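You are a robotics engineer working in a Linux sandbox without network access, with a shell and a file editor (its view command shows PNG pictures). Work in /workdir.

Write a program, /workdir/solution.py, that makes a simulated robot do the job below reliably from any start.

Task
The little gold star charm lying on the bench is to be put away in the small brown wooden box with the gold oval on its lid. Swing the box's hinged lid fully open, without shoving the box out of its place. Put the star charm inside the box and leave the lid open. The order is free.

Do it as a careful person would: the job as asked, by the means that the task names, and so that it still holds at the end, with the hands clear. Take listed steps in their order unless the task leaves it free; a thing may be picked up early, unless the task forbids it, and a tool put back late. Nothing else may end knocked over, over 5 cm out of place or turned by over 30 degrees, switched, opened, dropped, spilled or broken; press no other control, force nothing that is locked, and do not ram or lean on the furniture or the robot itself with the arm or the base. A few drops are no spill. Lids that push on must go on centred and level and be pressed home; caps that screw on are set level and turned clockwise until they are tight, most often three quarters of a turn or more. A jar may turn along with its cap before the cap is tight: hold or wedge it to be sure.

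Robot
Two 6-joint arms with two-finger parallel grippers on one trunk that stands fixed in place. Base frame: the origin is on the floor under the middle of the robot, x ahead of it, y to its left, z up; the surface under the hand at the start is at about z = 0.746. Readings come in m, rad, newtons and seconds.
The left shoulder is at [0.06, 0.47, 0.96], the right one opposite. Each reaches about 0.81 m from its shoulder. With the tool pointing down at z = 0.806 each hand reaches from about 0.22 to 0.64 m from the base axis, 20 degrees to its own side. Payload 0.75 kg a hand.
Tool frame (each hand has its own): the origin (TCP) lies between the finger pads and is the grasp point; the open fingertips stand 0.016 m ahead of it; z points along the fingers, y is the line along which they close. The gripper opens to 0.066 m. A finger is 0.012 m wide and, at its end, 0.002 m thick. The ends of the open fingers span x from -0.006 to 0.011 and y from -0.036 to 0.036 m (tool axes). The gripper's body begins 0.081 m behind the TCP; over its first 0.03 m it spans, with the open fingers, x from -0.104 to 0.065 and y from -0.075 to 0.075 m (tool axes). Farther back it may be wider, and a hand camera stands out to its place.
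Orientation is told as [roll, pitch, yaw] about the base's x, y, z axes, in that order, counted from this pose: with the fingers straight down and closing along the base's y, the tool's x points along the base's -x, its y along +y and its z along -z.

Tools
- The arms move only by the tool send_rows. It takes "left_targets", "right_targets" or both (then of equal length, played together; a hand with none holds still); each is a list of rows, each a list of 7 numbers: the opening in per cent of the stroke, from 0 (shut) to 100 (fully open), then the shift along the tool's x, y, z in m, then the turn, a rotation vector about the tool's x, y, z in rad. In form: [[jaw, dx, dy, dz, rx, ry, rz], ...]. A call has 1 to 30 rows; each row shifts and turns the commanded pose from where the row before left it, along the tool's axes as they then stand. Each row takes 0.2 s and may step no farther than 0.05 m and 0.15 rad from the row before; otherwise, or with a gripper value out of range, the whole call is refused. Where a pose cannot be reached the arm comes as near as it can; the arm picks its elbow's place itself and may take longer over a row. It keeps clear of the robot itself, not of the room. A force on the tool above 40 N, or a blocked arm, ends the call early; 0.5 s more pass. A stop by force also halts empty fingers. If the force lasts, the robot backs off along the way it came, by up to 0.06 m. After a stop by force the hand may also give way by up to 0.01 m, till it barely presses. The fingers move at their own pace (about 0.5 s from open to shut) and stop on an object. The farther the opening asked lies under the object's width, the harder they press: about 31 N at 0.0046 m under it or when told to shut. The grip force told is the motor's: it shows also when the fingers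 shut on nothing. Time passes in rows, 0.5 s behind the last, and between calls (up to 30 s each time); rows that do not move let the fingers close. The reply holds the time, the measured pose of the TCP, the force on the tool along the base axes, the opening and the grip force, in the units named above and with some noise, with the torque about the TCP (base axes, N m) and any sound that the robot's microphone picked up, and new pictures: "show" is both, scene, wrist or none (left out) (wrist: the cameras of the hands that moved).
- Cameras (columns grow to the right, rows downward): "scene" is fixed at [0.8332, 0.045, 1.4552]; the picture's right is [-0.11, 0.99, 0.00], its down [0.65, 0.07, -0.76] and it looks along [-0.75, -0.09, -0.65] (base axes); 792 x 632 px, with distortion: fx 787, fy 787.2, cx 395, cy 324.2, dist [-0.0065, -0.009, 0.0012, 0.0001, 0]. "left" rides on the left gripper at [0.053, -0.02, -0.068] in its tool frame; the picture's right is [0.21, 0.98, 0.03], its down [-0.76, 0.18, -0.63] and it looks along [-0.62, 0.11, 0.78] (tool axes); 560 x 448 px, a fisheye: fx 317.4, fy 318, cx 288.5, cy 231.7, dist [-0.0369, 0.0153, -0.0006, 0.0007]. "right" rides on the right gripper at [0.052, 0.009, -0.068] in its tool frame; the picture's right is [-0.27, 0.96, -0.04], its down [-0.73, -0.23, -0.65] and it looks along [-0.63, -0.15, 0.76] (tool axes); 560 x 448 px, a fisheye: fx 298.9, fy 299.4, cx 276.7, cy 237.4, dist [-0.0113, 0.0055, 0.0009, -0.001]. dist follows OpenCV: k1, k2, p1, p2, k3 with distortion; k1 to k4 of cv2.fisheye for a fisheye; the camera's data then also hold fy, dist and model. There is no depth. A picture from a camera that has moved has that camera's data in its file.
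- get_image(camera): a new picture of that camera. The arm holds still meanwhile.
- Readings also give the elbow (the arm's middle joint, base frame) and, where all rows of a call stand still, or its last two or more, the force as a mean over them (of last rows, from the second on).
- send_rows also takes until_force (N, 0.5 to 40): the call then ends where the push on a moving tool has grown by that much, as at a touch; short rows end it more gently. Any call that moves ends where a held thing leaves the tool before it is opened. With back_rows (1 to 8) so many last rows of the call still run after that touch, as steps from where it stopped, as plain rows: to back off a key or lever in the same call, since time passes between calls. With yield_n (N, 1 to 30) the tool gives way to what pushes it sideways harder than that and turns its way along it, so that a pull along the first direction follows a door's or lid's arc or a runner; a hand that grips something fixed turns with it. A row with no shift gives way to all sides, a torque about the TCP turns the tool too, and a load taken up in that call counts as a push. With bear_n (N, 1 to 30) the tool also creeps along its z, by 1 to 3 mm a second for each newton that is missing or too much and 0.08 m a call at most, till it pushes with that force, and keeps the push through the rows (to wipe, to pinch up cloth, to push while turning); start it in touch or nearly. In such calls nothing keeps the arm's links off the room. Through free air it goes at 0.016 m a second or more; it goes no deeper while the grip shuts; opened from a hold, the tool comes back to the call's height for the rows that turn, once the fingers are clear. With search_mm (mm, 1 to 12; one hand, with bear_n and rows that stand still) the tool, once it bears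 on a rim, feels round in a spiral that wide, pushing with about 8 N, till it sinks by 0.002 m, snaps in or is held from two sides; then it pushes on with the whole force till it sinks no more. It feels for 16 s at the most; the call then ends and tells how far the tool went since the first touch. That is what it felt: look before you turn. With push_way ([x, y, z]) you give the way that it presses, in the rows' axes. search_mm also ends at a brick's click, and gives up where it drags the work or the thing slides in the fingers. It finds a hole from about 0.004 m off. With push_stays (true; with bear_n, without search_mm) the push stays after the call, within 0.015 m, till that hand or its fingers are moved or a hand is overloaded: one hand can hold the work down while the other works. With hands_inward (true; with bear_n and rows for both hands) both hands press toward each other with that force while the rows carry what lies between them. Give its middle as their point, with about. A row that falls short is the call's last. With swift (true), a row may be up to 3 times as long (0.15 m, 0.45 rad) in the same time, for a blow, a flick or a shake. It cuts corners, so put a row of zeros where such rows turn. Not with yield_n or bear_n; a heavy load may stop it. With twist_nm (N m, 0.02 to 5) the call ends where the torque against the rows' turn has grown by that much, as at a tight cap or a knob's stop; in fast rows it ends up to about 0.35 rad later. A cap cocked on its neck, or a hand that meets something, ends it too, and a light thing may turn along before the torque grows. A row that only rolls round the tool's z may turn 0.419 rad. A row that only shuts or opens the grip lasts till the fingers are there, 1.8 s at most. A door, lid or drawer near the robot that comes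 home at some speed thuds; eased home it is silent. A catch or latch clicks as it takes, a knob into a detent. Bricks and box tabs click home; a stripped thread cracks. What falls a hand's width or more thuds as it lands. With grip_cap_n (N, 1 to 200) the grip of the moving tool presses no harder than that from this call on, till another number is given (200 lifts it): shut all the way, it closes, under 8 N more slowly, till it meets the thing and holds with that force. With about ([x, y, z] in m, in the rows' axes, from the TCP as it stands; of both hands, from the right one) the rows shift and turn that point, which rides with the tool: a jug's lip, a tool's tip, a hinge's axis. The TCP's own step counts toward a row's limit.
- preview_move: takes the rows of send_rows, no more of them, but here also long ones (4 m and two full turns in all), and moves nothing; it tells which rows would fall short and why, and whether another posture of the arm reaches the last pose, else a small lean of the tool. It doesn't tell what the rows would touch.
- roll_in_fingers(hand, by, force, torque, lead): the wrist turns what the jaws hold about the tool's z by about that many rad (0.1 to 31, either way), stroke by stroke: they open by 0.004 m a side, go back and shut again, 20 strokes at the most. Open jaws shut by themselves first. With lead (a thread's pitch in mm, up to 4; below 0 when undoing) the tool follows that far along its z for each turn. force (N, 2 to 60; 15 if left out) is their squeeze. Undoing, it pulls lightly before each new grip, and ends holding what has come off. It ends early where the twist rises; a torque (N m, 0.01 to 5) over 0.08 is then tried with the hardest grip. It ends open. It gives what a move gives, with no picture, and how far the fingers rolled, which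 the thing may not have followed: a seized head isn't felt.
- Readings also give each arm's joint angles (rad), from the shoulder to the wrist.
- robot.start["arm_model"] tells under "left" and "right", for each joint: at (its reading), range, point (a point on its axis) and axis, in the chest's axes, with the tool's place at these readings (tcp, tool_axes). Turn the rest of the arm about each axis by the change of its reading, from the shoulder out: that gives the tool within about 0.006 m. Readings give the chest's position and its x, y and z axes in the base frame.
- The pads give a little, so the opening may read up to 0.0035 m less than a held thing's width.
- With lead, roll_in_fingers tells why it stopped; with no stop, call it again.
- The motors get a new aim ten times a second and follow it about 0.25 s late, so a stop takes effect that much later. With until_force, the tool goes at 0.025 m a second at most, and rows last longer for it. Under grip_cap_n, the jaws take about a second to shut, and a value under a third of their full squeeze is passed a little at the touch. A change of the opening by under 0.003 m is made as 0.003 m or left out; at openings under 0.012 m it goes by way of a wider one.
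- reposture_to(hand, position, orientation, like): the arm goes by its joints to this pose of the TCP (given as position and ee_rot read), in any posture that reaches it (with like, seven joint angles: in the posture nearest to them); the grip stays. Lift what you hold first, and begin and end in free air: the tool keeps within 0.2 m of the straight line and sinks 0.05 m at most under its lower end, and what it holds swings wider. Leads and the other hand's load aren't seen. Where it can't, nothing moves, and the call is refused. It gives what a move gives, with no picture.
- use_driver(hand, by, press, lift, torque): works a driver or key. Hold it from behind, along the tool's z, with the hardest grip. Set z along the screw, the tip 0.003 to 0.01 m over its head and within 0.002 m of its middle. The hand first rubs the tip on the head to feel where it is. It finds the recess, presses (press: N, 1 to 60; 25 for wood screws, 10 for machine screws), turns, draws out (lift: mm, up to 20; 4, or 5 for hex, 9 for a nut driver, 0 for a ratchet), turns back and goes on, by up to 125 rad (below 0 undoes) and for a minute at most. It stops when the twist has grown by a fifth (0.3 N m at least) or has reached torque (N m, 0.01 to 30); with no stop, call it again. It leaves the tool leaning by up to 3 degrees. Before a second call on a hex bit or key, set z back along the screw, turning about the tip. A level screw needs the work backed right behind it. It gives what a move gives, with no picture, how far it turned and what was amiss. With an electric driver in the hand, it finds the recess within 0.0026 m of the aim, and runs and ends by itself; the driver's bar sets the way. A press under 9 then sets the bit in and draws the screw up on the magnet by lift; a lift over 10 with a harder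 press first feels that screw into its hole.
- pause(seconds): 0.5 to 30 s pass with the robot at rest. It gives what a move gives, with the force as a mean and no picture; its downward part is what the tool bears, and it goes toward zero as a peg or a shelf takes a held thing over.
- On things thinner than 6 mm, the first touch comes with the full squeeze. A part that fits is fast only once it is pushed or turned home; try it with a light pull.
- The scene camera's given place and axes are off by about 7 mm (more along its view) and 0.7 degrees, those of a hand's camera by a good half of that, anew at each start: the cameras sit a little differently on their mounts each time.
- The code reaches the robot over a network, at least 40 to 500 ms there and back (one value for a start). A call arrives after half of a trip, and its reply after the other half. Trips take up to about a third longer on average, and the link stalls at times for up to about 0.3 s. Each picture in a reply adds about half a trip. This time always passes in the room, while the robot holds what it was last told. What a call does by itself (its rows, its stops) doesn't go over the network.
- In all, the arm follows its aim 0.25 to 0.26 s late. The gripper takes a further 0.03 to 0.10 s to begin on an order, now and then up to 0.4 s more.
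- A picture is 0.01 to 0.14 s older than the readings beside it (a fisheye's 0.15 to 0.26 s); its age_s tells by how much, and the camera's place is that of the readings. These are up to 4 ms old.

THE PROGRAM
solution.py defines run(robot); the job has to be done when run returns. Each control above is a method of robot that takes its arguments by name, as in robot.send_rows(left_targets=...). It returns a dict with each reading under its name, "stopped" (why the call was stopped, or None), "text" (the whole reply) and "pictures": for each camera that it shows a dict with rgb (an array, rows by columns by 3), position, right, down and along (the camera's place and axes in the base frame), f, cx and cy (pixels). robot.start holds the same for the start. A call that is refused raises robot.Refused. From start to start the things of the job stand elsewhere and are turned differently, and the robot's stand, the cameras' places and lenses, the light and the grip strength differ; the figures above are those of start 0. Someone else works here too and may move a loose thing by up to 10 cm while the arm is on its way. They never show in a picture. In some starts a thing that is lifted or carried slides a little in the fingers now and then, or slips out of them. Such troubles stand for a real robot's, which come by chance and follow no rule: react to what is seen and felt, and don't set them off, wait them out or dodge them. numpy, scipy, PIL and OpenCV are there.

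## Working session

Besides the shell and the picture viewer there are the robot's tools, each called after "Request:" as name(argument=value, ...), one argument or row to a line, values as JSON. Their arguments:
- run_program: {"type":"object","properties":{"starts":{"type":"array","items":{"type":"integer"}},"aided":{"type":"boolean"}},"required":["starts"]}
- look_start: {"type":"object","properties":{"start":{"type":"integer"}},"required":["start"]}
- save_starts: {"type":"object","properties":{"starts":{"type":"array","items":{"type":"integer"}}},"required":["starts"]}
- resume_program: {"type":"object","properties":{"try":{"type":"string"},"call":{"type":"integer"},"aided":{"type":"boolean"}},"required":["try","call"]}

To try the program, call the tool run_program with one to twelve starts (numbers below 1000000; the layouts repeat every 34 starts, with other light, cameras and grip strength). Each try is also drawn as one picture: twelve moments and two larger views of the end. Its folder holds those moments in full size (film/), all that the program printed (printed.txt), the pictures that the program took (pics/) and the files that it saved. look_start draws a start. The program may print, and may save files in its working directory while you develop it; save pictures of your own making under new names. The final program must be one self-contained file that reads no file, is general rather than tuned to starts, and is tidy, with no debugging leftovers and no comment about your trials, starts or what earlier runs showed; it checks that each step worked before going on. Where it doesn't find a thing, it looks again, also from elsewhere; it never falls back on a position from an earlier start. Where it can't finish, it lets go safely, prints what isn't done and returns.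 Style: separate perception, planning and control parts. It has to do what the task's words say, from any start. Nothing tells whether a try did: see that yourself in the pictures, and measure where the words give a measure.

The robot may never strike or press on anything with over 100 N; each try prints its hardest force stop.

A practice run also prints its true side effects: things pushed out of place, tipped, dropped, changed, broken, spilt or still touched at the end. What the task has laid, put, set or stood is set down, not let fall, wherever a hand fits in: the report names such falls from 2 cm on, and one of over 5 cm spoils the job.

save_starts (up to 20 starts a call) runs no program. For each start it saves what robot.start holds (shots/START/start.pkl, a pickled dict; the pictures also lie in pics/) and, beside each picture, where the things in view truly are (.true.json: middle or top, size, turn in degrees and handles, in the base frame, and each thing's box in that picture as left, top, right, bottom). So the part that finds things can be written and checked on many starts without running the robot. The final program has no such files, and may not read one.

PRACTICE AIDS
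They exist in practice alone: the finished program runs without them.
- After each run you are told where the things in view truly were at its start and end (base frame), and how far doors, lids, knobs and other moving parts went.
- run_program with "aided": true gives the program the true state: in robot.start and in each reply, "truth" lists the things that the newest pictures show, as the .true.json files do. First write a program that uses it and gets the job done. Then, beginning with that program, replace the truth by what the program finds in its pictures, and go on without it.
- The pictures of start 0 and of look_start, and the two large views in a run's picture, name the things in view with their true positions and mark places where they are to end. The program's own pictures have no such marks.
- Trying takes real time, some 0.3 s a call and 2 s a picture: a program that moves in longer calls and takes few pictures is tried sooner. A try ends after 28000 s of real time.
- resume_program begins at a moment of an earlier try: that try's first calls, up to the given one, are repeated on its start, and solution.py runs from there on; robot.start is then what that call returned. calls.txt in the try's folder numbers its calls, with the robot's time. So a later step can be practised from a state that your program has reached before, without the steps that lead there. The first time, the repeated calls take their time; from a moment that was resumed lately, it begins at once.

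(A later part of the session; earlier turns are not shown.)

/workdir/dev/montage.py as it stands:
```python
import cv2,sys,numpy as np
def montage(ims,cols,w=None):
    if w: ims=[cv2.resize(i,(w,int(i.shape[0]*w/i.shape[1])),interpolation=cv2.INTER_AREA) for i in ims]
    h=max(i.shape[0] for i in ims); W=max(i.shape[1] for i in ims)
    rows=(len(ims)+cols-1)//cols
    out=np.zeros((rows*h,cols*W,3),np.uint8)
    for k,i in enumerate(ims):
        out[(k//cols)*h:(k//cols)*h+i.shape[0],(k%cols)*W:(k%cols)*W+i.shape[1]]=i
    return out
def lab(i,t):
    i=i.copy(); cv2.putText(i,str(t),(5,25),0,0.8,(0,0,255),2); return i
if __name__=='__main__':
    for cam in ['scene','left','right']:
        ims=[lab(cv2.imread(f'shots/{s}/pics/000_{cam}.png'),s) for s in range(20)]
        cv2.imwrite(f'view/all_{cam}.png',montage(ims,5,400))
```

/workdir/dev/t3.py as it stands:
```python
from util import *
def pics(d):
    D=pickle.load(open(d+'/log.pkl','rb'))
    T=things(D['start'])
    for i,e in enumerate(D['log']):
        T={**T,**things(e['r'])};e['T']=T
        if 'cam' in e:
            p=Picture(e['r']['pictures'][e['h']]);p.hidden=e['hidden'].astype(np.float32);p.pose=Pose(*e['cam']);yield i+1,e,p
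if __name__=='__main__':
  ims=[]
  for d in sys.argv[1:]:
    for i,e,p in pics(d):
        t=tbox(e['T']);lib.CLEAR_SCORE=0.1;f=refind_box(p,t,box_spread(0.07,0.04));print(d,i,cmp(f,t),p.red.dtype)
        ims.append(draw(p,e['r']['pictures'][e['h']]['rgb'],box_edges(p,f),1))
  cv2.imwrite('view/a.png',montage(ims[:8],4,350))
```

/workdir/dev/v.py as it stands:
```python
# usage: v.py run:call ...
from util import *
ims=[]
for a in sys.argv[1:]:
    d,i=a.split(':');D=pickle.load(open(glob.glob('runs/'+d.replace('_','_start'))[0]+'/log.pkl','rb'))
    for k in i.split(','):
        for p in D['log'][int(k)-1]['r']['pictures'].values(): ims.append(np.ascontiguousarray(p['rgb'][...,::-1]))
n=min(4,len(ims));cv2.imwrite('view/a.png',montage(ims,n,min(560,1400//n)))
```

```bash
cd /workdir && cat src/21_plan.py src/30_arm.py
```

```text
# ---- what is in the way

WORLD = Pose(np.zeros(3), np.eye(3))
PLATFORM = Block(WORLD, np.array([-0.3, -0.62, 0.7]), np.array([0.19, 0.62, 0.838]))  # the robot's own
UNSEEN_BENCH = Block(WORLD, np.array([0.15, -2, 0]), np.array([2, 2, BENCH_Z + 0.16]))
CRANK_SWEEP = np.array([0.04, -0.024, 0.006]), np.array([0.078, 0.024, 0.04])
CRANK = [(np.array([0.04, -0.005, 0.024]), np.array([0.059, 0.022, 0.035])),  # its axle and arm, and its knob
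         (np.array([0.052, 0.011, 0.018]), np.array([0.078, 0.024, 0.036]))]


def surroundings(box):
    bench = Block(WORLD, np.array([0.15, -2, 0]), np.array([2, 2, box.pose.origin[2]]))
    return [bench, PLATFORM]


def obstacles_with(box):
    if box is None:
        return [UNSEEN_BENCH, PLATFORM]
    blocks = box.blocks()
    return surroundings(box) + [blocks["body"], blocks["lid"], Block(box.pose, *CRANK_SWEEP)]


def crowding(clearance, wanted):
    return np.inf if clearance < 0 else 3 * max(0.0, 1 - clearance / wanted) ** 2


def lowness(model, pose, box):
    """A cost for a hand that hangs low over the bench's back, where other things stand."""
    x, _, z = (pose.to_world(model.bulk) - box.pose.origin[2] * UP).T
    return 3 * (np.clip((x - 0.38) / 0.08, 0, 1) * np.clip((0.15 - z) / 0.06, 0, None) ** 2).max()


def cramping(model, pose, width, box):
    return lowness(model, pose, box) + crowding(model.clearance(pose, width, surroundings(box)), 0.02)


def cheapest(options, rough_cost, extra_cost):
    """The option whose two costs add up least, and that sum; the extra one is slow to work out."""
    best, least = None, np.inf
    for cost, option in sorted(((rough_cost(o), o) for o in options), key=lambda pair: pair[0]):
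        if cost >= least:
            break
        cost += extra_cost(option)
        if cost < least:
            best, least = option, cost
    return best, least


def leaning_axes(leans, headings=12, rolls=8):
    """Tool axes that point down with these leans, all around and rolled every way."""
    for lean in leans:
        for way, roll in itertools.product(range(headings if lean else 1), range(rolls)):
            yield (turn(lean * heading(2 * np.pi * way / headings))
                   @ tool_axes(heading(2 * np.pi * roll / rolls), -UP))


def lean_of(pose):
    return float(np.arccos(np.clip(-pose.axes[2, 2], -1, 1)))


# ---- ways through the air

DETOURS = np.array([[0, -1, 0, 0, 0.3, 0], [0, -1.3, 0.9, 0, 0.3, 0]])  # of the joints: upward, and up and inward


def rest_pose(model):
    side = np.sign(model.shoulder[1])
    return Pose(np.array([0.37, 0.44 * side, BENCH_Z + 0.29]), tool_axes([-1, 0, 0], -UP))


def plan_view(model, target, distance, side, obstacles):
    """A pose whose fingers point at the target from this far, so that the camera sees it from about this side."""
    poses = (backed_off(Pose(target, axes), distance) for axes in leaning_axes((0, 0.2, 0.4, 0.6, 0.8)))

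    def effort(pose):
        slant = np.linalg.norm(unit(pose.to_world(model.eye) - target) - unit(side))
        return model.strain(pose) + 1.5 * lean_of(pose) ** 2 + 5 * slant ** 2 + 0.3 * pose.axes[0, 0]

    return cheapest(poses, effort, lambda pose: crowding(model.clearance(pose, STROKE, obstacles) - 0.01, 0.03))[0]


def plan_front_view(models, box):
    """A hand and its pose from which the camera looks into the seam under the lid's front edge."""
    poses = [Pose(box.tab - axes @ [-aside, 0, ahead], axes) for axes in leaning_axes((0, 0.2, 0.4, 0.6), rolls=12)
             for aside, ahead in ((0.0, 0.05), (0.04, 0.04))]

    def effort(option):
        model, pose = models[option[0]], option[1]
        facing = unit(pose.to_world(model.eye) - box.tab) @ box.front
        return model.strain(pose) + lean_of(pose) ** 2 + 150 * (facing - 0.63) ** 2

    def tightness(option):
        model, pose = models[option[0]], option[1]
        return lowness(model, pose, box) + crowding(model.clearance(pose, STROKE, obstacles_with(box)) - 0.005, 0.025)

    return cheapest(itertools.product(models, poses), effort, tightness)[0]


def plan_route(model, start, goal, width, obstacles):
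    """Joint angles that lead from one pose to another, arching around what is in the way; None if none do."""
    a, b = model.joints_for(start), model.joints_for(goal)
    share = np.linspace(0, 1, int(np.abs(b - a).max() / 0.08) + 10)[1:, None]
    wanted = min(0.03, *(model.clearance(pose, width, obstacles) - 0.003 for pose in (start, goal)))
    best, most = None, min(wanted, 0.0) - 0.002
    for detour, size in itertools.product(DETOURS, (0, 0.08, 0.16, 0.28, 0.42)):
        way = a + share * (b - a) + size * np.sqrt(np.abs(np.sin(np.pi * share))) * detour
        if size and min(model.leeway(joints).min() for joints in way) < 0:
            continue
        clearance = min(model.clearance(model.pose_at(joints), width, obstacles) for joints in way)
        if clearance >= wanted:
            return way
        if clearance > most:
            best, most = way, clearance
    return best


# ---- the lid

PINCH = np.array([0.0915, 0.0, 0.002])  # in the lid's frame
TAB_OPENING = 0.036
APPROACH = 0.04
WALL_TOUCH = np.array([0.037, 0.06, 0.045])  # in the box's frame
MOST_TWIST = 0.17
STRADDLE_LEANS = (-0.25, -0.15, -0.07, 0.0, 0.12, 0.22)
HOLDING_FORCE = 25


@dataclass(frozen=True)
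class Stroke:
    """A pinch on the tab's two sides, with which the hand turns along with the lid for a stretch."""
    hand: str
    camera_side: int  # 1: the camera is on the box's front side
    slant: float      # the hand's lean along the hinge ...
    lean: float       # ... and toward the box's front, as it takes the tab
    begin: float      # the lid's angles
    end: float

    def pose(self, box, angle):
        """The hand's pose at this angle of the lid."""
        axes = turn([0, self.begin - angle, 0]) @ turn([self.slant, 0, 0]) @ turn([0, self.lean, 0])
        axes = box.pose.axes @ axes @ tool_axes([self.camera_side, 0, 0], -UP)
        return Pose(replace(box, angle=angle).lid.to_world(PINCH) + axes @ [0.001 * self.camera_side, 0, 0.003], axes)

    def awkwardness(self):
        """Slanted jaws hold worse, and fingers square to the lid may graze its front edge."""
        return 25 * self.slant ** 2 + 12 * max(0.0, 0.5 - self.lean - self.begin) ** 2 + 0.5 * (self.camera_side < 0)


def strokes(hands, begin, ends):
    leans = [lean for lean in np.arange(-0.3, 1.06, 0.125) if 0.15 < lean + begin < 2.2]
    for hand, side, slant, lean, end in itertools.product(hands, (1, -1), (0, -0.15, 0.15, -0.3, 0.3), leans, ends):
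        yield Stroke(hand, side, slant, lean, begin, end)


def plan_stroke(models, box, poses):
    """The next stroke toward the lid's stop: a long one, by a hand that has little to turn from its pose."""
    way = FULLY_OPEN + 0.01 - box.angle

    def stages(stroke):
        on_arc = [stroke.pose(box, angle) for angle in np.linspace(stroke.begin, stroke.end, 4)]
        return on_arc + [backed_off(on_arc[0], APPROACH), backed_off(on_arc[-1], APPROACH)]

    def effort(stroke):
        to_turn = np.linalg.norm(rotvec_of(poses[stroke.hand].axes.T @ stroke.pose(box, box.angle).axes))
        return (max(models[stroke.hand].strain(pose) + lean_of(pose) ** 2 for pose in stages(stroke))
                + stroke.awkwardness() + 0.7 * way / (stroke.end - stroke.begin) + 0.1 * to_turn)

    def tightness(stroke):
        return max(cramping(models[stroke.hand], pose, TAB_OPENING, box) for pose in stages(stroke))

    return cheapest(strokes(models, box.angle, box.angle + way / np.array([1, 2, 3, 5])), effort, tightness)[0]


@dataclass(frozen=True)
class Straddle:
    """A wide grip with one finger on the tab and the other's tip on a side wall of the box.

    Twisting it lifts the lid out of its catch, with no pull on the box. The fingers' ends are too close
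    together for it, so they reach well below the tab, which thus meets a wider gap.
    """
    hand: str
    camera_side: int
    wall: int    # the side of the box, along its y
    lean: float  # of the fingers' rear edges, toward the box's front

    def pose(self, box, entered=1.0, aside=0.0, up=0.0):
        """The hand's pose in the grip; or swung in only by a share, with the wall's finger aside and up from there."""
        rear = 2 if self.camera_side > 0 else 1
        stand_off = 0.0079 + max(-0.028 * self.lean, 0.006 * self.lean)  # keeps the tab's finger off the box's front
        swing, upright_edge = entered * stand_off / STROKE - 0.01, np.arctan(abs(FINGER_FLARE[rear, 0])) + 0.02
        axes = Rotation.from_euler("ZXY", [self.wall * swing, self.wall * (0.09 - 2 * up), upright_edge]).as_matrix()
        axes = turn([0, self.lean, 0]) @ axes @ tool_axes([self.camera_side, 0, 0], -UP)
        corner = finger_section(STROKE, -self.wall * self.camera_side, 0)[rear] - FINGERTIP
        out = (1 - entered) * stand_off + 0.0036 * (1 - entered) ** 2
        place = (WALL_TOUCH + [out, aside, up + 0.03 * self.lean]) * [1, self.wall, 1]
        return box.pose @ Pose(place - axes @ corner, axes)

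    def before_box(self, box, up):
        return self.pose(box, 0.0, -0.002 - 0.2 * min(up, 0.03), up)

    def way_in(self, box):
        """The one finger comes to lean on the tab, then the other swings in around the box's corner."""
        return [self.pose(box, 0.0, 0.0035), self.pose(box, 0.5, 0.0035), self.pose(box, 1.0, 0.0025)]

    def axis(self, box):
        return -self.wall * box.front

    def twisted(self, box, pose, angle):
        return pose.turned_about(pose.to_world([0, -self.wall * self.camera_side * STROKE / 2, 0]), angle * self.axis(box))

    def twist_of(self, pose):
        """How far the tab's finger has been turned up above the other."""
        return np.arcsin(self.wall * self.camera_side * pose.axes[2, 1])

    def swung_out(self, box, pose):
        """Turned about the tab till the other finger is off the wall."""
        return pose.turned_about(box.tab, min(-0.15, 0.4 * self.lean - 0.15) * self.wall * UP)

    def way_out(self, box, pose):
        """From wherever the grip has got to: off the wall, off the tab, and up."""
        drift = pose.to_world(self.pose(box).to_local(box.tab)) - box.tab
        off_wall = self.way_in(box)[0].shifted(level(drift) + max(drift[2], 0.002) * UP)
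        away = 0.012 * box.front - 0.007 * self.wall * box.side
        return [off_wall, off_wall.shifted(away + 0.003 * UP), self.before_box(box, 0.055).shifted(level(drift) + away / 3)]


@dataclass(frozen=True)
class Hold:
    """Shut fingertips set on the lid just in front of the hinge, where pressing holds the box but not the lid."""
    hand: str
    axes: np.ndarray
    end: int  # of the hinge, along the box's y

    def pose(self, box):
        corners = (np.vstack([finger_section(0, side, 0) for side in (-1, 1)]) - FINGERTIP) @ self.axes.T
        lowest = np.average(corners, axis=0, weights=np.exp(-corners[:, 2] / 0.0005))
        return Pose(box.lid.to_world([0.006, 0.05 * self.end, LID[1][2]]) - lowest, self.axes)


def firmest_press(joints):
    """The most force (N) to press down with, such that friction on top of it stays under the robot's limit."""
    friction = 8 + 10 / np.sin(joints[2] / 2 + 1e-6)
    return float(np.sqrt(np.clip((FORCE_LIMIT - 2) ** 2 - friction ** 2, 0, HOLDING_FORCE ** 2)))


def straddle_options(model, box, wall):
    """The straddles that this arm can make, each with its cost."""
    for side, lean in itertools.product((1, -1), STRADDLE_LEANS):
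        straddle = Straddle(model.hand, side, wall, lean)
        pose = straddle.pose(box)
        strain = max(map(model.strain, [pose, straddle.before_box(box, APPROACH), straddle.twisted(box, pose, MOST_TWIST)]))
        if np.isfinite(strain):
            stretch = max(0.0, STRETCHED - model.joints_for(pose)[2])
            yield strain + 100 * stretch ** 2 + 12 * abs(lean) + 40 * lean ** 2 + cramping(model, pose, STROKE, box), straddle


def hold_options(model, box, end):
    """The holds that this arm can make, each with its cost."""
    for axes in leaning_axes((0, 0.2, 0.4, 0.6, 0.8, 1.0)):
        hold = Hold(model.hand, axes, end)
        pose = hold.pose(box)
        strain = max(model.strain(pose), model.strain(pose.shifted(APPROACH * UP)))
        if np.isfinite(strain):
            weakness = HOLDING_FORCE - firmest_press(model.joints_for(pose))
            yield strain + lean_of(pose) ** 2 + 0.4 * weakness + cramping(model, pose, 0, box), hold


def plan_unlatch(models, box):
    """A straddle for one hand and a hold for the other, clear of each other; None if there are none."""
    pairs, bulk = [], {}
    for twister, wall in itertools.product(HANDS, (1, -1)):
        twists = list(straddle_options(models[twister], box, wall))
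        bulk.update({straddle: models[twister].blocks(straddle.pose(box), STROKE) for _, straddle in twists})
        pairs += itertools.product(twists, hold_options(models[other_hand(twister)], box, -wall) if twists else [])

    def closeness(pair):
        (_, straddle), (_, hold) = pair
        return crowding(models[hold.hand].clearance(hold.pose(box), 0, bulk[straddle]), 0.025)

    pair, _ = cheapest(pairs, lambda pair: pair[0][0] + pair[1][0], closeness)
    return pair and (pair[0][1], pair[1][1])


# =================================================================== control

# Per joint: how far the aim leads it on average, and how much more or less when it moves up or down.
OFFSET = np.array([0.0, -0.0065, -0.0005, 0.0, 0.0, 0.0])
PLAY = np.array([0.003, 0.0175, 0.0075, 0.004, 0.004, 0.0035])
STIFFNESS = np.array([200, 225, 300, 65, 80, 15])
SWAY = np.array([0.008, 0.012, 0.026, 0.02, 0.02, 0.02])
AIM_NOISE = np.array([0.0005] * 3 + [0.0045] * 3)  # of the pose that the motors are told


class Setback(Exception):
    """A step has not worked."""


class Impasse(Setback):
    """A step has failed in a way that trying again is unlikely to mend."""


class NoWay(Setback):
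    """A hand cannot get to its goal without coming too near to something."""


class Friction:
    """A Kalman filter over the joints' offset and play, which change as the arm moves."""

    def __init__(self):
        self.state = np.r_[OFFSET, PLAY]
        self.covariance = self.doubt = np.diag(np.r_[0.4 * PLAY, 0.25 * PLAY] ** 2)

    def lead(self, way):
        return self.state[:6] + way * self.state[6:]

    def learn(self, way, lead, distance, noise):
        self.covariance = self.covariance + min(1.0, distance / 1.5) * (self.doubt - self.covariance)
        moved = way != 0
        slopes = np.hstack([np.eye(6), np.diag(way)])[moved]
        noise = (noise + np.diag(0.06 * PLAY) ** 2)[np.ix_(moved, moved)]
        gain = self.covariance @ slopes.T @ np.linalg.inv(slopes @ self.covariance @ slopes.T + noise)
        self.state = self.state + gain @ (lead - self.lead(way))[moved]
        self.covariance = self.covariance - gain @ slopes @ self.covariance


class Arm:
    """Moves one soft arm accurately, by leading each joint by what its friction takes."""

    def __init__(self, robot, hand, arms):
        self.robot, self.hand, self.arms = robot, hand, arms
        self.width = self.opening = robot.start[hand + "_width"]
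        picture = Picture(robot.start["pictures"][hand])
        picture = picture.seen_from(self._tool(robot.start).inverse() @ picture.pose)
        self.camera, _ = fit_camera_mount(picture, self.width)
        self.model = ArmModel(robot.start, hand, self.camera.origin)
        self.aim = self.joints = self.model.inverse(self._tool(robot.start) @ TIP_IN_TOOL)
        self.friction = Friction()

    @property
    def pose(self):
        return self.model.pose_at(self.joints)

    def blocks(self):
        return self.model.blocks(self.pose, self.width)

    def _tool(self, reply):
        axes = Rotation.from_euler("xyz", reply[self.hand + "_ee_rot"]).as_matrix() @ np.diag([-1.0, 1.0, -1.0])
        return Pose(np.array(reply[self.hand + "_position"]), axes)

    def read(self, reply):
        """Take in a reply; False if the robot has given up this hand's aim."""
        self.joints = self.model.inverse(self._tool(reply) @ TIP_IN_TOOL)
        self.width, self.load = reply[self.hand + "_width"], np.array(reply[self.hand + "_force"])
        self.torque = np.array(reply[self.hand + "_wrist_torque"])
        self.stop = reply["stopped"] or ""
        kept = not self.stop and f"{self.hand} hand out of reach" not in reply["text"]
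        if not kept:
            self.aim = self.joints
        return kept

    def _play(self, aims, **options):
        """Lead the joints through these aims and let them come to rest; False if the robot stops short."""
        tools = [self.model.forward(aim) @ TIP_IN_TOOL.inverse() for aim in [self.aim, *aims, aims[-1]]]
        tools = tools[:1] + [pose for a, b in zip(tools, tools[1:]) for pose in between(a, b, 0.049, 0.149)]
        steps = [a.inverse() @ b for a, b in zip(tools, tools[1:])]
        jaw = min(100.0, 100 * self.opening / STROKE)
        rows = [np.r_[jaw, step.origin, rotvec_of(step.axes)].tolist() for step in steps]
        for first in range(0, len(rows), 30):
            reply = self.robot.send_rows(**{self.hand + "_targets": rows[first:first + 30]}, **options)
            kept = {hand: arm.read(reply) for hand, arm in self.arms.items()}
            if not kept[self.hand]:
                return False
        self.aim = aims[-1]
        return True

    def _send(self, aims, **options):
        """Play the aims. Go on after a stop for mere friction, in a stretched arm, or for a thing that is let go."""
        for _ in range(5):
            if self._play(aims, **options):
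                return
            if not ("force" in self.stop and self.joints[2] < STRETCHED or "left the tool" in self.stop and self.opening):
                break
            aims = aims[np.linalg.norm(np.array(aims) - self.joints, axis=1).argmin():]
        raise Setback(f"the {self.hand} hand was stopped: {self.stop or 'out of reach'}")

    def _aim_noise(self, joints):
        """The covariance of the joints' aims."""
        root = np.linalg.solve(self.model.slopes(joints), np.diag(AIM_NOISE))
        return root @ root.T

    def follow(self, route, free=True):
        """Go through these joint angles. A free move, touching nothing, also tells the joints' friction."""
        route = np.vstack([self.joints, route])
        steps = np.diff(route, axis=0)
        ways = np.sign(np.vstack([steps[0], steps]))
        self._send(route + self.friction.lead(ways))
        noise = self._aim_noise(self.joints)
        last_stretch = (steps * np.cumprod(ways[:0:-1] == ways[-1], axis=0)[::-1]).sum(0)
        clear = free & (last_stretch ** 2 > 2 * np.diag(noise))
        self.friction.learn(ways[-1] * clear, self.aim - self.joints, np.abs(steps[:, :5]).sum(0).max(), noise)

    def limber(self):
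        """Sway a little, to learn the joints' friction in this posture."""
        sway = np.array([[1, -1, -1, 1, 1, 1], [0, 0, -2, 0, 2, 0], [-1, 1, -1, 1, 1, -1], [0] * 6]) * SWAY
        for joints in self.joints + sway:
            self.follow([joints])

    def glide(self, poses, step=0.01, free=True):
        """Go in straight lines through these poses, by this much in each row."""
        stops = [self.pose, *poses]
        route = [self.model.joints_for(pose) for a, b in zip(stops, stops[1:]) for pose in between(a, b, step, 0.06)]
        least = min(0.0, self.model.leeway(self.joints).min())
        if min(self.model.leeway(joints).min() for joints in route) < least:
            raise Setback(f"the {self.hand} hand cannot reach that far")
        self.follow(route, free)

    def settle(self, pose, tolerance=0.0013):
        for _ in range(4):
            off = self.pose.inverse() @ pose
            if np.abs(off.origin).max() < tolerance and np.linalg.norm(rotvec_of(off.axes)) < 0.03:
                return
            self.glide([pose])

    def travel(self, goal, obstacles):
        route = plan_route(self.model, self.pose, goal, max(self.width, self.opening), obstacles)
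        if route is None:
            raise NoWay(f"the {self.hand} hand finds no free way")
        self.follow(route)

    def _wind_up(self, force, torque=(0, 0, 0)):
        """How far the aim has to lie beyond the joints for the fingertips to bear with this force and torque."""
        return np.r_[force, torque] @ self.model.slopes(self.joints) / STIFFNESS

    def _ease_to(self, aim):
        self._send(np.linspace(self.aim, aim, int(np.abs(aim - self.aim).max() / 0.025) + 2)[1:])

    def urge(self, start, goal, force, torque):
        """Go on from about the start to the goal, bearing on the work with this force and torque."""
        joints = self.model.joints_for(goal)
        way = np.clip((joints - self.model.joints_for(start)) / 0.002, -1, 1)
        self._ease_to(joints + self.friction.lead(way) + self._wind_up(force, torque))

    def relax(self):
        self._ease_to(self.joints + self.friction.lead(0))

    def bear_down(self, force, way):
        """Press this way on what the fingertips touch, till the motors tell this downward force."""
        for _ in range(6):
            missing = force - self.load[2]
            if missing < 3:
                break
            self._ease_to(self.aim + self._wind_up(min(10.0, 0.7 * missing) * way))

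    def touch_down(self, pose):
        """Lower the fingertips, from just above this pose, till something bears them."""
        self.settle(pose.shifted(0.008 * UP))
        for depth in np.arange(-0.002, 0.025, 0.004):
            before = self.pose.origin[2]
            self.glide([pose.shifted(-depth * UP)], 0.003, free=False)
            if before - self.pose.origin[2] < 0.002 and self.pose.origin[2] > pose.origin[2] - depth + 0.003:
                return self.relax()
        raise Setback(f"the {self.hand} hand does not feel the bench")

    def set_jaws(self, opening, force=200):
        self.opening = opening
        self._send([self.aim], grip_cap_n=force)

    def look(self):
        picture = Picture(self.robot.get_image(camera=self.hand)["pictures"][self.hand])
        picture.hidden = finger_mask(picture.seen_from(self.camera), self.width)
        return picture.seen_from(self.pose @ TIP_IN_TOOL.inverse() @ self.camera)
```

```bash
cd /workdir && cat src/22_starplan.py src/20_kin.py; python dev/v.py 039_15:116,131; tail -25 runs/039_start15/out.txt | cut -c1-220
```

```text
# ---- the star

STAR_OPENINGS = (0.044, 0.034)
STAR_WIDTH = 0.0245
STAR_HOVER, BOX_HOVER = 0.09, 0.075
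CARRY_HEIGHT = 0.11


@dataclass(frozen=True)
class Grip:
    """One finger on a point of the star, the other in the notch across from it, both down on the bench."""
    hand: str
    corner: int  # of the star's outline, toward which the tool's y points
    lean: float  # about the line between the fingers
    opening: float

    def pose(self, star):
        axes = turn((star.yaw + self.corner * POINT_TO_POINT / 2) * UP) @ tool_axes([0, 1, 0], -UP) @ turn([0, self.lean, 0])
        lowest_edge, toward_point = 0.005 * np.tanh(2.5 * axes[2, 0]), 0.002 * (-1) ** self.corner
        return Pose(star.middle - STAR_HEIGHT / 2 * UP + axes @ [lowest_edge, toward_point, 0], axes)

    def star_in_hand(self):
        return self.pose(Star(np.zeros(3), 0.0)).inverse()

    def way_up(self, star):
        clear = backed_off(self.pose(star), STAR_HOVER)
        return [clear, clear.shifted((star.middle[2] + CARRY_HEIGHT - clear.origin[2]) * UP)]

    def effort(self, model, star):
        strain = model.strain(self.pose(star))
        if np.isinf(strain):
            return strain
        return max(strain, *map(model.strain, self.way_up(star))) + 2.5 * self.lean ** 2 + 80 * (STAR_OPENINGS[0] - self.opening)

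    def risk(self, model, star, box, pictures):
        """A cost for coming near the box, its crank or the platform, or where other things may stand."""
        pose = self.pose(star)
        solid = [PLATFORM, *box.blocks().values(), *(Block(box.pose, *part) for part in CRANK)]
        room = min(model.clearance(p, self.opening, solid) for p in [pose, *self.way_up(star)])
        points = pose.to_world(model.hand_points(self.opening))
        low = points[points[:, 2] < star.middle[2] + 0.1]
        in_sweep = Block(box.pose, *CRANK_SWEEP).distance(low).min() < 0.004
        return crowding(room - 0.003, 0.02) + 2 * in_sweep + 0.3 * lowness(model, pose, box) + 10 * unproven(pictures, low)


def best_grip(model, star, box, pictures):
    """This hand's best grip on the star, and its cost."""
    grips = [Grip(model.hand, *how) for how in itertools.product(range(10), np.linspace(-0.9, 0.9, 13), STAR_OPENINGS)]
    return cheapest(grips, lambda grip: grip.effort(model, star), lambda grip: grip.risk(model, star, box, pictures))


def plan_grip(models, star, box, pictures, relay_cost):
    """The best grip on the star, counting what it then takes to get it into the box."""
    direct = {hand: plan_release(model, box, None)[1] for hand, model in models.items()}
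    grips = {hand: best_grip(model, star, box, pictures) for hand, model in models.items()}
    hand, _ = cheapest(HANDS, lambda hand: grips[hand][1],
                       lambda hand: min(direct[hand], relay_cost + direct[other_hand(hand)]))
    return hand and grips[hand][0]


def plan_relay(models, grip, box, pictures):
    """Where to lay the held star so that the other hand can take it."""
    giver, taker = models[grip.hand], models[other_hand(grip.hand)]

    def as_laid(spot):
        return min((Star(spot, yaw) for yaw in np.arange(12) * np.pi / 6),
                   key=lambda star: grip.effort(giver, star) + crowding(room(grip.pose(star)), 0.05))

    def room(pose):
        return min(o.distance(pose.to_world(giver.bulk[::7])).min() for o in obstacles_with(box)[1:]) - 0.01

    def rough_cost(star):
        outward = unit(level(star.middle - taker.shoulder))
        taking = min(taker.strain(Pose(star.middle, tool_axes(-outward, lean * outward - UP))) + 2.5 * lean ** 2
                     for lean in (0, 0.3, 0.6))
        around = star.middle + np.vstack([star_outline(), 3 * star_outline()])
        return grip.effort(giver, star) + taking + 15 * unproven(pictures, around)

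    def risks(star):
        risk = grip.risk(giver, star, box, pictures)
        return risk if np.isinf(risk) else risk + 0.5 * best_grip(taker, star, box, pictures)[1]

    spots = plane_grid([0.25, -0.21], [0.425, 0.21], box.pose.origin[2] + STAR_HEIGHT / 2, 0.035).reshape(-1, 3)
    return cheapest(map(as_laid, spots), rough_cost, risks)[0]


def inner_obstacles(box):
    """The walls, the figure and the lid, in the box's frame."""
    low, high = BODY
    walls = [Block(WORLD, *corners) for gap in np.diag(high - low - WALL)[:2]
             for corners in ((low, high - gap), (low + gap, high))]
    blocks = Box(WORLD, box.angle).blocks()
    return walls + [Block(WORLD, *FIGURE), blocks["lid"], blocks["tab"]]


def plan_release(model, box, held):
    """The hand's pose, in the box's frame, that brings the star nearest to the floor beside the figure, and its cost.

    The jaws stand across the box and lean away from the lid. held is the star's pose in the hand, if known.
    """
    obstacles = inner_obstacles(box)
    star = (held or WORLD).to_world(np.vstack([star_outline() + side * STAR_HEIGHT / 2 * UP for side in (-1, 1)]))
    hand = model.hand_points(STAR_WIDTH + 0.003)
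    points = np.vstack([hand[hand[:, 2] > -0.135], star])
    margins = 0.015 * np.linalg.norm(points, axis=1)
    spots = np.array(list(itertools.product(np.linspace(-0.018, -0.003, 4), (0.029, 0.033, 0.036),
                                            FLOOR + np.linspace(0.008, 0.017, 4))))
    best_spots = {}

    def pose_of(option, spot):
        end, forward, sideways, roll = option
        return Pose(spot * [1, end, 1], tool_axes(heading(roll), [-forward, sideways, -1]))

    def effort(option):
        pose = box.pose @ pose_of(option, spots.mean(0))
        return max(model.strain(pose), model.strain(backed_off(pose, BOX_HOVER)))

    def tightness(option):
        placed = pose_of(option, np.zeros(3)).to_world(points) + spots[:, None] * [1, option[0], 1]
        near = np.min([obstacle.distance(placed.mean(0)) for obstacle in obstacles], axis=0) < 0.02
        clearances = np.min([(o.distance(placed[:, near]) - margins[near]).min(1) for o in obstacles], axis=0)
        gaps = placed[..., 2].min(1) - FLOOR
        costs = [crowding(clearance, 0.007) + max(130 * gap, -600 * gap) for clearance, gap in zip(clearances, gaps)]
        best_spots[option] = spots[np.argmin(costs)]
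        return min(costs)

    rolls = [side * np.pi / 2 + more for side in (-1, 1) for more in np.linspace(-0.5, 0.5, 5)]
    options = itertools.product((-1, 1), (0.22, 0.32, 0.42, 0.52), np.linspace(-0.6, 0.6, 9), rolls)
    best, cost = cheapest(options, effort, tightness)
    return best and pose_of(best, best_spots[best]), cost


# ================================================================== planning
# A hand's pose is that of its fingertips: the tool's axes, set midway between the fingers' ends.

TIP_IN_TOOL = Pose(FINGERTIP, np.eye(3))
STROKE = 0.066
FORCE_LIMIT = 40  # the reading at which the robot ends a move
STRETCHED = 0.8  # the elbow's bend below which mere friction reads like a large force
HAND_PARTS = [([-0.038, -0.077, -0.125], [0.038, 0.077, -0.079]),  # the fingers' rail
              ([-0.107, -0.023, -0.145], [-0.030, 0.023, -0.084]),  # the housing on its back
              ([-0.035, -0.035, -0.230], [0.035, 0.035, -0.125])]   # the wrist
LINK_RADIUS = 0.04


def tool_axes(camera_side, pointing):
    """Tool axes whose z points this way and whose x, the camera's side, is nearest to that way."""
    z = unit(pointing)
    y = unit(np.cross(z, camera_side))
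    return np.column_stack([np.cross(y, z), y, z])


def backed_off(pose, distance):
    return pose.shifted(-distance * pose.axes[:, 2])


def between(a, b, step=0.02, angle_step=0.1):
    """Poses along the straight way from a to b, without a."""
    way = a.step_to(b)
    count = int(max(np.linalg.norm(way[:3]) / step, np.linalg.norm(way[3:]) / angle_step)) + 1
    return [a.nudged(way * k / count) for k in range(1, count + 1)]


def skin(low, high, spacing=0.02):
    """Points on the faces of a cuboid."""
    grid = np.array(list(itertools.product(*(np.linspace(a, b, int((b - a) / spacing) + 2)
                                             for a, b in zip(low, high)))))
    return grid[(np.isclose(grid, low) | np.isclose(grid, high)).any(1)]


class ArmModel:
    """An arm's kinematics and shape, and how far each joint truly stands from where it is read.

    Joints: the waist's heading, the upper arm's lean, the elbow's bend, the wrist's roll, pitch and roll.
    """

    def __init__(self, start, hand, camera):
        told = start["arm_model"][hand]
        shoulder, elbow, wrist = np.array(told["point"])[[1, 3, 5]]
        self.hand = hand
        self.shoulder = np.array(start["chest position"]) + shoulder
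        self.upper, self.fore = np.linalg.norm(elbow - shoulder), np.linalg.norm(wrist - elbow)
        self.wrist_to_tip = FINGERTIP + UP * np.linalg.norm(told["tcp"] - wrist)
        self.most_pitch, self.most_roll = np.array(told["range"])[5:, 1]
        self.zeros = np.zeros(6)
        self.eye = camera - FINGERTIP
        self.parts = HAND_PARTS + [([0.03, camera[1] - 0.018, -0.11], camera + [0.015, 0.018, 0.013])]
        self.bulk = np.vstack([skin(*part) for part in self.parts]) - FINGERTIP
        self.finger = np.vstack([finger_section(0, 1, back) for back in np.arange(0, 0.096, 0.005)]) - FINGERTIP

    def elbow(self, joints):
        return self.shoulder + self.upper * (np.sin(joints[1]) * heading(joints[0]) + np.cos(joints[1]) * UP)

    def forward(self, joints):
        forearm = Rotation.from_euler("ZY", [joints[0], joints[1] + joints[2]]).as_matrix()
        axes = forearm @ Rotation.from_euler("ZYZ", joints[3:]).as_matrix()
        return Pose(self.elbow(joints) + self.fore * forearm[:, 2] + axes @ self.wrist_to_tip, axes)

    def inverse(self, pose):
        """Beyond reach, the elbow's bend comes out as zero."""
        x, y, z = pose.to_world(-self.wrist_to_tip) - self.shoulder
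        a, b = self.upper, self.fore
        bend = np.arccos(np.clip((x * x + y * y + z * z - a * a - b * b) / (2 * a * b), -1, 1))
        lean = np.arctan2(np.hypot(x, y), z) - np.arctan2(b * np.sin(bend), a + b * np.cos(bend))
        waist = np.arctan2(y, x)
        wrist = Rotation.from_euler("ZY", [waist, lean + bend]).as_matrix().T @ pose.axes
        return np.array([waist, lean, bend, np.arctan2(wrist[1, 2], wrist[0, 2]),
                         np.arccos(np.clip(wrist[2, 2], -1, 1)), np.arctan2(wrist[2, 1], -wrist[2, 0])])

    def pose_at(self, joints):
        """The true pose at these readings of the joints."""
        return self.forward(joints + self.zeros)

    def joints_for(self, pose):
        return self.inverse(pose) - self.zeros

    def slopes(self, joints):
        """How the hand shifts (rows 0 to 2) and turns (rows 3 to 5) with each joint."""
        here = self.pose_at(joints)
        return np.column_stack([here.step_to(self.pose_at(joints + step)) for step in 1e-4 * np.eye(6)]) / 1e-4

    def leeway(self, joints):
        """How far (rad) the arm is from being stretched, from a straight wrist and from its stops."""
        _, _, bend, twist, pitch, roll = joints
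        return np.array([bend - 0.15, 2.6 - bend, 1.9 - abs(twist), pitch - 0.15,
                         self.most_pitch - pitch, self.most_roll - abs(roll)])

    def strain(self, pose):
        """A cost that grows as the leeway shrinks; inf where too little is left for corrections."""
        leeway = self.leeway(self.joints_for(pose))
        return np.inf if leeway.min() < 0.17 else float(((0.25 / leeway) ** 2).sum() + 20 * max(0, 0.7 - leeway[0]) ** 2)

    def hand_points(self, width):
        finger = self.finger + [0, width / 2, 0]
        return np.vstack([finger, finger * [1, -1, 1], self.bulk])

    def clearance(self, pose, width, obstacles):
        """The least room around the arm, less what a point is uncertain by so far from the fingertips."""
        local = self.hand_points(width)
        links = np.linspace(pose.to_world(-self.wrist_to_tip), self.elbow(self.inverse(pose)), 12)
        points = np.vstack([pose.to_world(local), links])
        margins = np.r_[0.09 * (np.linalg.norm(local[:, [0, 2]], axis=1) - 0.035),
                        np.full(len(links), LINK_RADIUS + 0.02)]
        return float(min((obstacle.distance(points) - margins).min() for obstacle in obstacles))

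    def blocks(self, pose, width):
        """The arm as an obstacle to the other one."""
        tool = pose @ TIP_IN_TOOL.inverse()
        blocks = [Block(tool, *map(np.array, part)) for part in self.parts]
        for back in (0.0, 0.032, 0.064):
            corners = np.vstack([finger_section(width, side, back + k) for side in (-1, 1) for k in (0, 0.032)])
            blocks.append(Block(tool, corners.min(0), corners.max(0)))
        elbow = self.elbow(self.inverse(pose))
        for end in (self.shoulder, pose.to_world(-self.wrist_to_tip)):
            frame = Pose(elbow, tool_axes(UP + level(elbow - end), end - elbow))
            blocks.append(Block(frame, np.full(3, -LINK_RADIUS), LINK_RADIUS + UP * np.linalg.norm(end - elbow)))
        return blocks


111 l glide<swing_lid<open_lid at [403.   33.1 911.4] miss [ 1.6 -1.1  2. ] w 16.0 F [ 16. -13.  -2.]  lid 96.2 box [0.406, -0.019, 0.79] 9.0 t0 star [0.338, -0.234, 0.762] t0
112 l set_jaws<swing_lid<open_lid at [403.1  33.1 912.4]  w 35.8 F [ 13. -12.  -3.]  lid 96.1 box [0.406, -0.019, 0.79] 9.0 t0 star [0.338, -0.234, 0.762] t0
113 l glide<swing_lid<open_lid at [399.   57.8 944.7] miss [-0.8 -0.5  1.4] w 35.8 F [ 12. -12.  -3.]  lid 96.1 box [0.406, -0.019, 0.79] 9.0 t0 star [0.338, -0.234, 0.762] t0
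   sight 114 left 0.86 [4.1 2.4 0.4] [-0.3 -0.3  0.9] lid 97.1 box [409.9 -19.2 759.1] -82.3  lid 96.1 box [0.406, -0.019, 0.79] 9.0 t0 star [0.338, -0.234, 0.762] t0
115 l travel<travel<view_from_above at [398.7  -0.5 935.9] miss [-0.3 -0.2 -1. ] w 65.9 F [-16.  22.  -7.]  lid 96.1 box [0.406, -0.019, 0.79] 9.0 t0 star [0.338, -0.234, 0.762] t0
   sight 116 left 0.88 [-3.9 -1.7 -0.3] [-0.1  0.3 -0.3] lid 97.5 box [407.1 -19.9 759.6] -82.4  lid 96.1 box [0.406, -0.019, 0.79] 9.0 t0 star [0.338, -0.234, 0.762] t0
   k star_in_box 116 False 
   k locate_star 119 [ 349.4 -234.   762.6] 1.08 
   k plan_grip 119 Grip(hand='right', corner=0, lean=np.float64(-1.1102230246251565e-16), opening=0.044) cpu2
121 l travel<travel<park at [ 369.4  441.  1040.9] miss [-0.6  1.   0.9] w 65.9 F [14. -2.  4.]  lid 96.1 box [0.406, -0.019, 0.79] 9.0 t0 star [0.338, -0.234, 0.762] t0
122 r travel<travel<home_in at [ 351.5 -233.9  848.9] miss [ 0.4 -1.  -0.7] w 43.8 F [3. 1. 6.]  lid 96.1 box [0.406, -0.019, 0.79] 9.0 t0 star [0.338, -0.234, 0.762] t0
123 r limber<home_in<pick_star at [ 351.3 -224.1  860.3] miss [-1.4  0.3  0.3] w 43.8 F [ -1.  -1. -11.]  lid 96.1 box [0.406, -0.019, 0.79] 9.0 t0 star [0.338, -0.234, 0.762] t0
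124 r limber<home_in<pick_star at [ 360.3 -227.   861.7] miss [ 0.2 -0.1 -0.2] w 43.8 F [-14. -10.  -1.]  lid 96.1 box [0.406, -0.019, 0.79] 9.0 t0 star [0.338, -0.234, 0.762] t0
125 r limber<home_in<pick_star at [ 353.9 -230.8  851. ] miss [-0.7 -0.1  0.2] w 43.8 F [2. 3. 7.]  lid 96.1 box [0.406, -0.019, 0.79] 9.0 t0 star [0.338, -0.234, 0.762] t0
126 r limber<home_in<pick_star at [ 351.8 -234.3  848. ] miss [ 0.4 -0.4 -0.9] w 43.8 F [14. 10. -2.]  lid 96.1 box [0.406, -0.019, 0.79] 9.0 t0 star [0.338, -0.234, 0.762] t0
   k refind_star 127 [ 337.9 -237.7  762.6] d [-11.5  -3.7] 0 1.36 
128 r glide<settle<<lambda> at [ 338.6 -236.5  790.3] miss [-1.   0.1  0.7] w 43.8 F [3. 2. 7.]  lid 96.1 box [0.406, -0.019, 0.79] 9.0 t0 star [0.284, -0.318, 0.762] t0
   k refind_star 129 None 
   !! Setback 129 the star is not in sight
130 r travel<travel<view_from_above at [427.9 -56.  927.7] miss [-0.7  1.  -3.2] w 65.9 F [-21. -19.  -5.]  lid 96.1 box [0.406, -0.019, 0.79] 9.0 t0 star [0.284, -0.318, 0.762] t0
   sight 131 right 0.88 [ 1.4 -3.3 -2.2] [-0.1  0.1  0.5] lid 97.4 box [407.6 -21.5 759.3] -81.9  lid 96.1 box [0.406, -0.019, 0.79] 9.0 t0 star [0.284, -0.318, 0.762] t0
   k star_in_box 131 True 
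   k locate_star 131 None 
132 r travel<travel<park at [ 369.5 -438.5 1042.2] miss [-0.5  1.5  2.3] w 65.9 F [16.  3.  5.]  lid 96.1 box [0.406, -0.019, 0.79] 9.0 t0 star [0.284, -0.318, 0.762] t0
cpu 16.3
```

View /workdir/view/a.png

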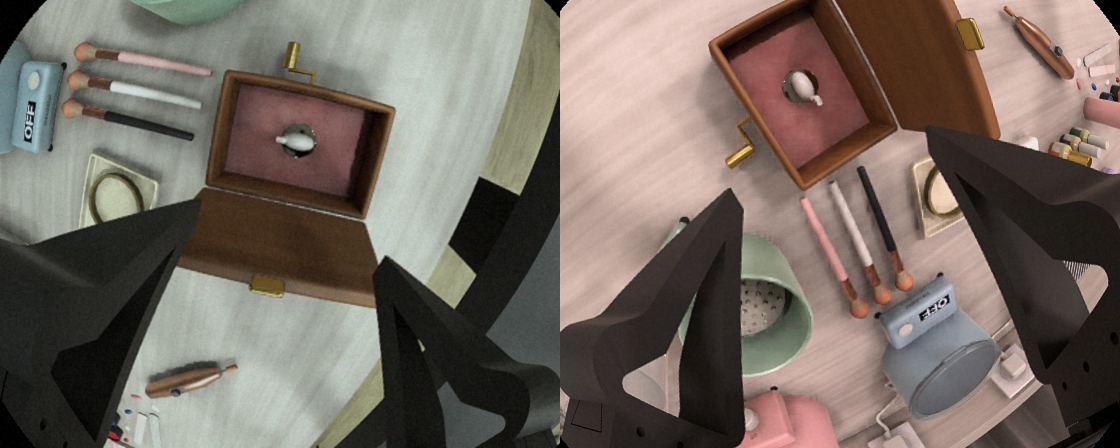

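```bash
cd /workdir && cat dev/s7.py; cat dev/util.py; cat dev/ck.py
```

```text
from util import *
from t3 import pics
ims=[];rows=[]
for d in sorted(glob.glob('runs/03[5-9]_*')):
    n={True:0,False:0}
    for i,e,p in pics(d):
        if 'box' not in e or e['width']<0.06 or e['box'][2]<1.5: continue
        b=Box(Pose(*e['box'][:2]),e['box'][2]);s=e['T']['star charm'];inside=s['centre'][2]>e['T']['music box']['centre'][2]-0.01
        n[inside]+=1
        if n[inside]>2: continue
        inner=BODY[1][:2]-WALL
        g=b.pose.to_world(plane_grid(-inner,inner,BODY[1][2],0.001));px=p.project(g)
        y=sample(p.yellow,px);r=sample(p.red,px)
        lidp=p.project(b.lid.to_world(plane_grid([.01,-.05],[.075,.05],-.002,.005)));ly=np.median(sample(p.yellow,lidp));lr=np.median(sample(p.red,lidp))
        v=y-0.6*r
        print(d[5:],i,inside,s['tilt'],'lid y,r',ly.round(2),lr.round(2),'y top',np.sort(y.ravel())[[-10,-40,-100]],'v top',np.sort(v.ravel())[[-10,-40,-100]])
        rgb=sample(e['r']['pictures'][e['h']]['rgb'],px)[...,::-1]
        ims.append(np.hstack([rgb,cv2.cvtColor(np.clip(y*250,0,255).astype(np.uint8),8),cv2.cvtColor(np.clip(v*400+40,0,255).astype(np.uint8),8)]))
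cv2.imwrite('view/a.png',montage(ims[:20],4,340))
import sys,pickle,json,time,glob;sys.path.insert(0,'/workdir/dev')
import lib;from lib import *
from montage import *
from cam0 import load,truth
from exp_base import things
np.set_printoptions(suppress=True,linewidth=200,precision=2)
def tbox(T):
    b=T['music box'];l=T['music box lid'];ax=np.array(l['axis']);f=np.cross(UP,ax)
    y1=np.arctan2(f[1],f[0]);y2=np.radians(b['yaw']-90);y=np.angle(np.exp(1j*y1)+np.exp(1j*y2))
    return Box(upright([b['centre'][0],b['centre'][1],b['centre'][2]-0.031],y),np.radians(l['now']))
def cmp(b,t):
    return f"d {(b.pose.origin-t.pose.origin)*1e3} rot {np.degrees(rotvec_of(b.pose.axes@t.pose.axes.T))} lid {np.degrees(b.angle):.1f}/{np.degrees(t.angle):.1f} sc {b.score:.2f}"
def draw(pic,rgb,edges,z=2,half=None,mid=None):
    im=cv2.resize(np.ascontiguousarray(rgb[...,::-1]),None,fx=z,fy=z,interpolation=cv2.INTER_CUBIC)
    uv=pic.project(edges.points if hasattr(edges,'points') else edges)
    for u in uv: cv2.circle(im,tuple(((u+.5)*z-.5).round().astype(int)),1,(0,255,0),-1)
    if half:
        m=(((uv.min(0)+uv.max(0))/2 if mid is None else mid)*z).astype(int);im=cv2.copyMakeBorder(im,half,half,half,half,0)[m[1]:m[1]+2*half,m[0]:m[0]+2*half]
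    return im
def toolpose(r,h):
    return Pose(np.array(r[h+'_position']),Rotation.from_euler('xyz',r[h+'_ee_rot']).as_matrix()@np.diag([-1.,1,-1]))
def mount(r,h):
    p=Picture(r['pictures'][h]);tp=toolpose(r,h);g=tp.inverse()@p.pose
    m,sc=fit_camera_mount(p.seen_from(g),r[h+'_width']);return m,sc,g
def handpic(r,h,m):
    p=Picture(r['pictures'][h]);p.hidden=finger_mask(p.seen_from(m),r[h+'_width']);p.pose=toolpose(r,h)@m;return p
from util import *
for d in sys.argv[1:]:
    D=pickle.load(open(d+'/log.pkl','rb'));last=.5;li=0
    for i,e in enumerate(D['log']):
        c=things(e['r']).get('music box crank')
        if c:
            if abs(c['now']-last)>1.5: print(d,li+1,'->',i+1,e['tag'],last,c['now']);last=c['now']
            li=i
```

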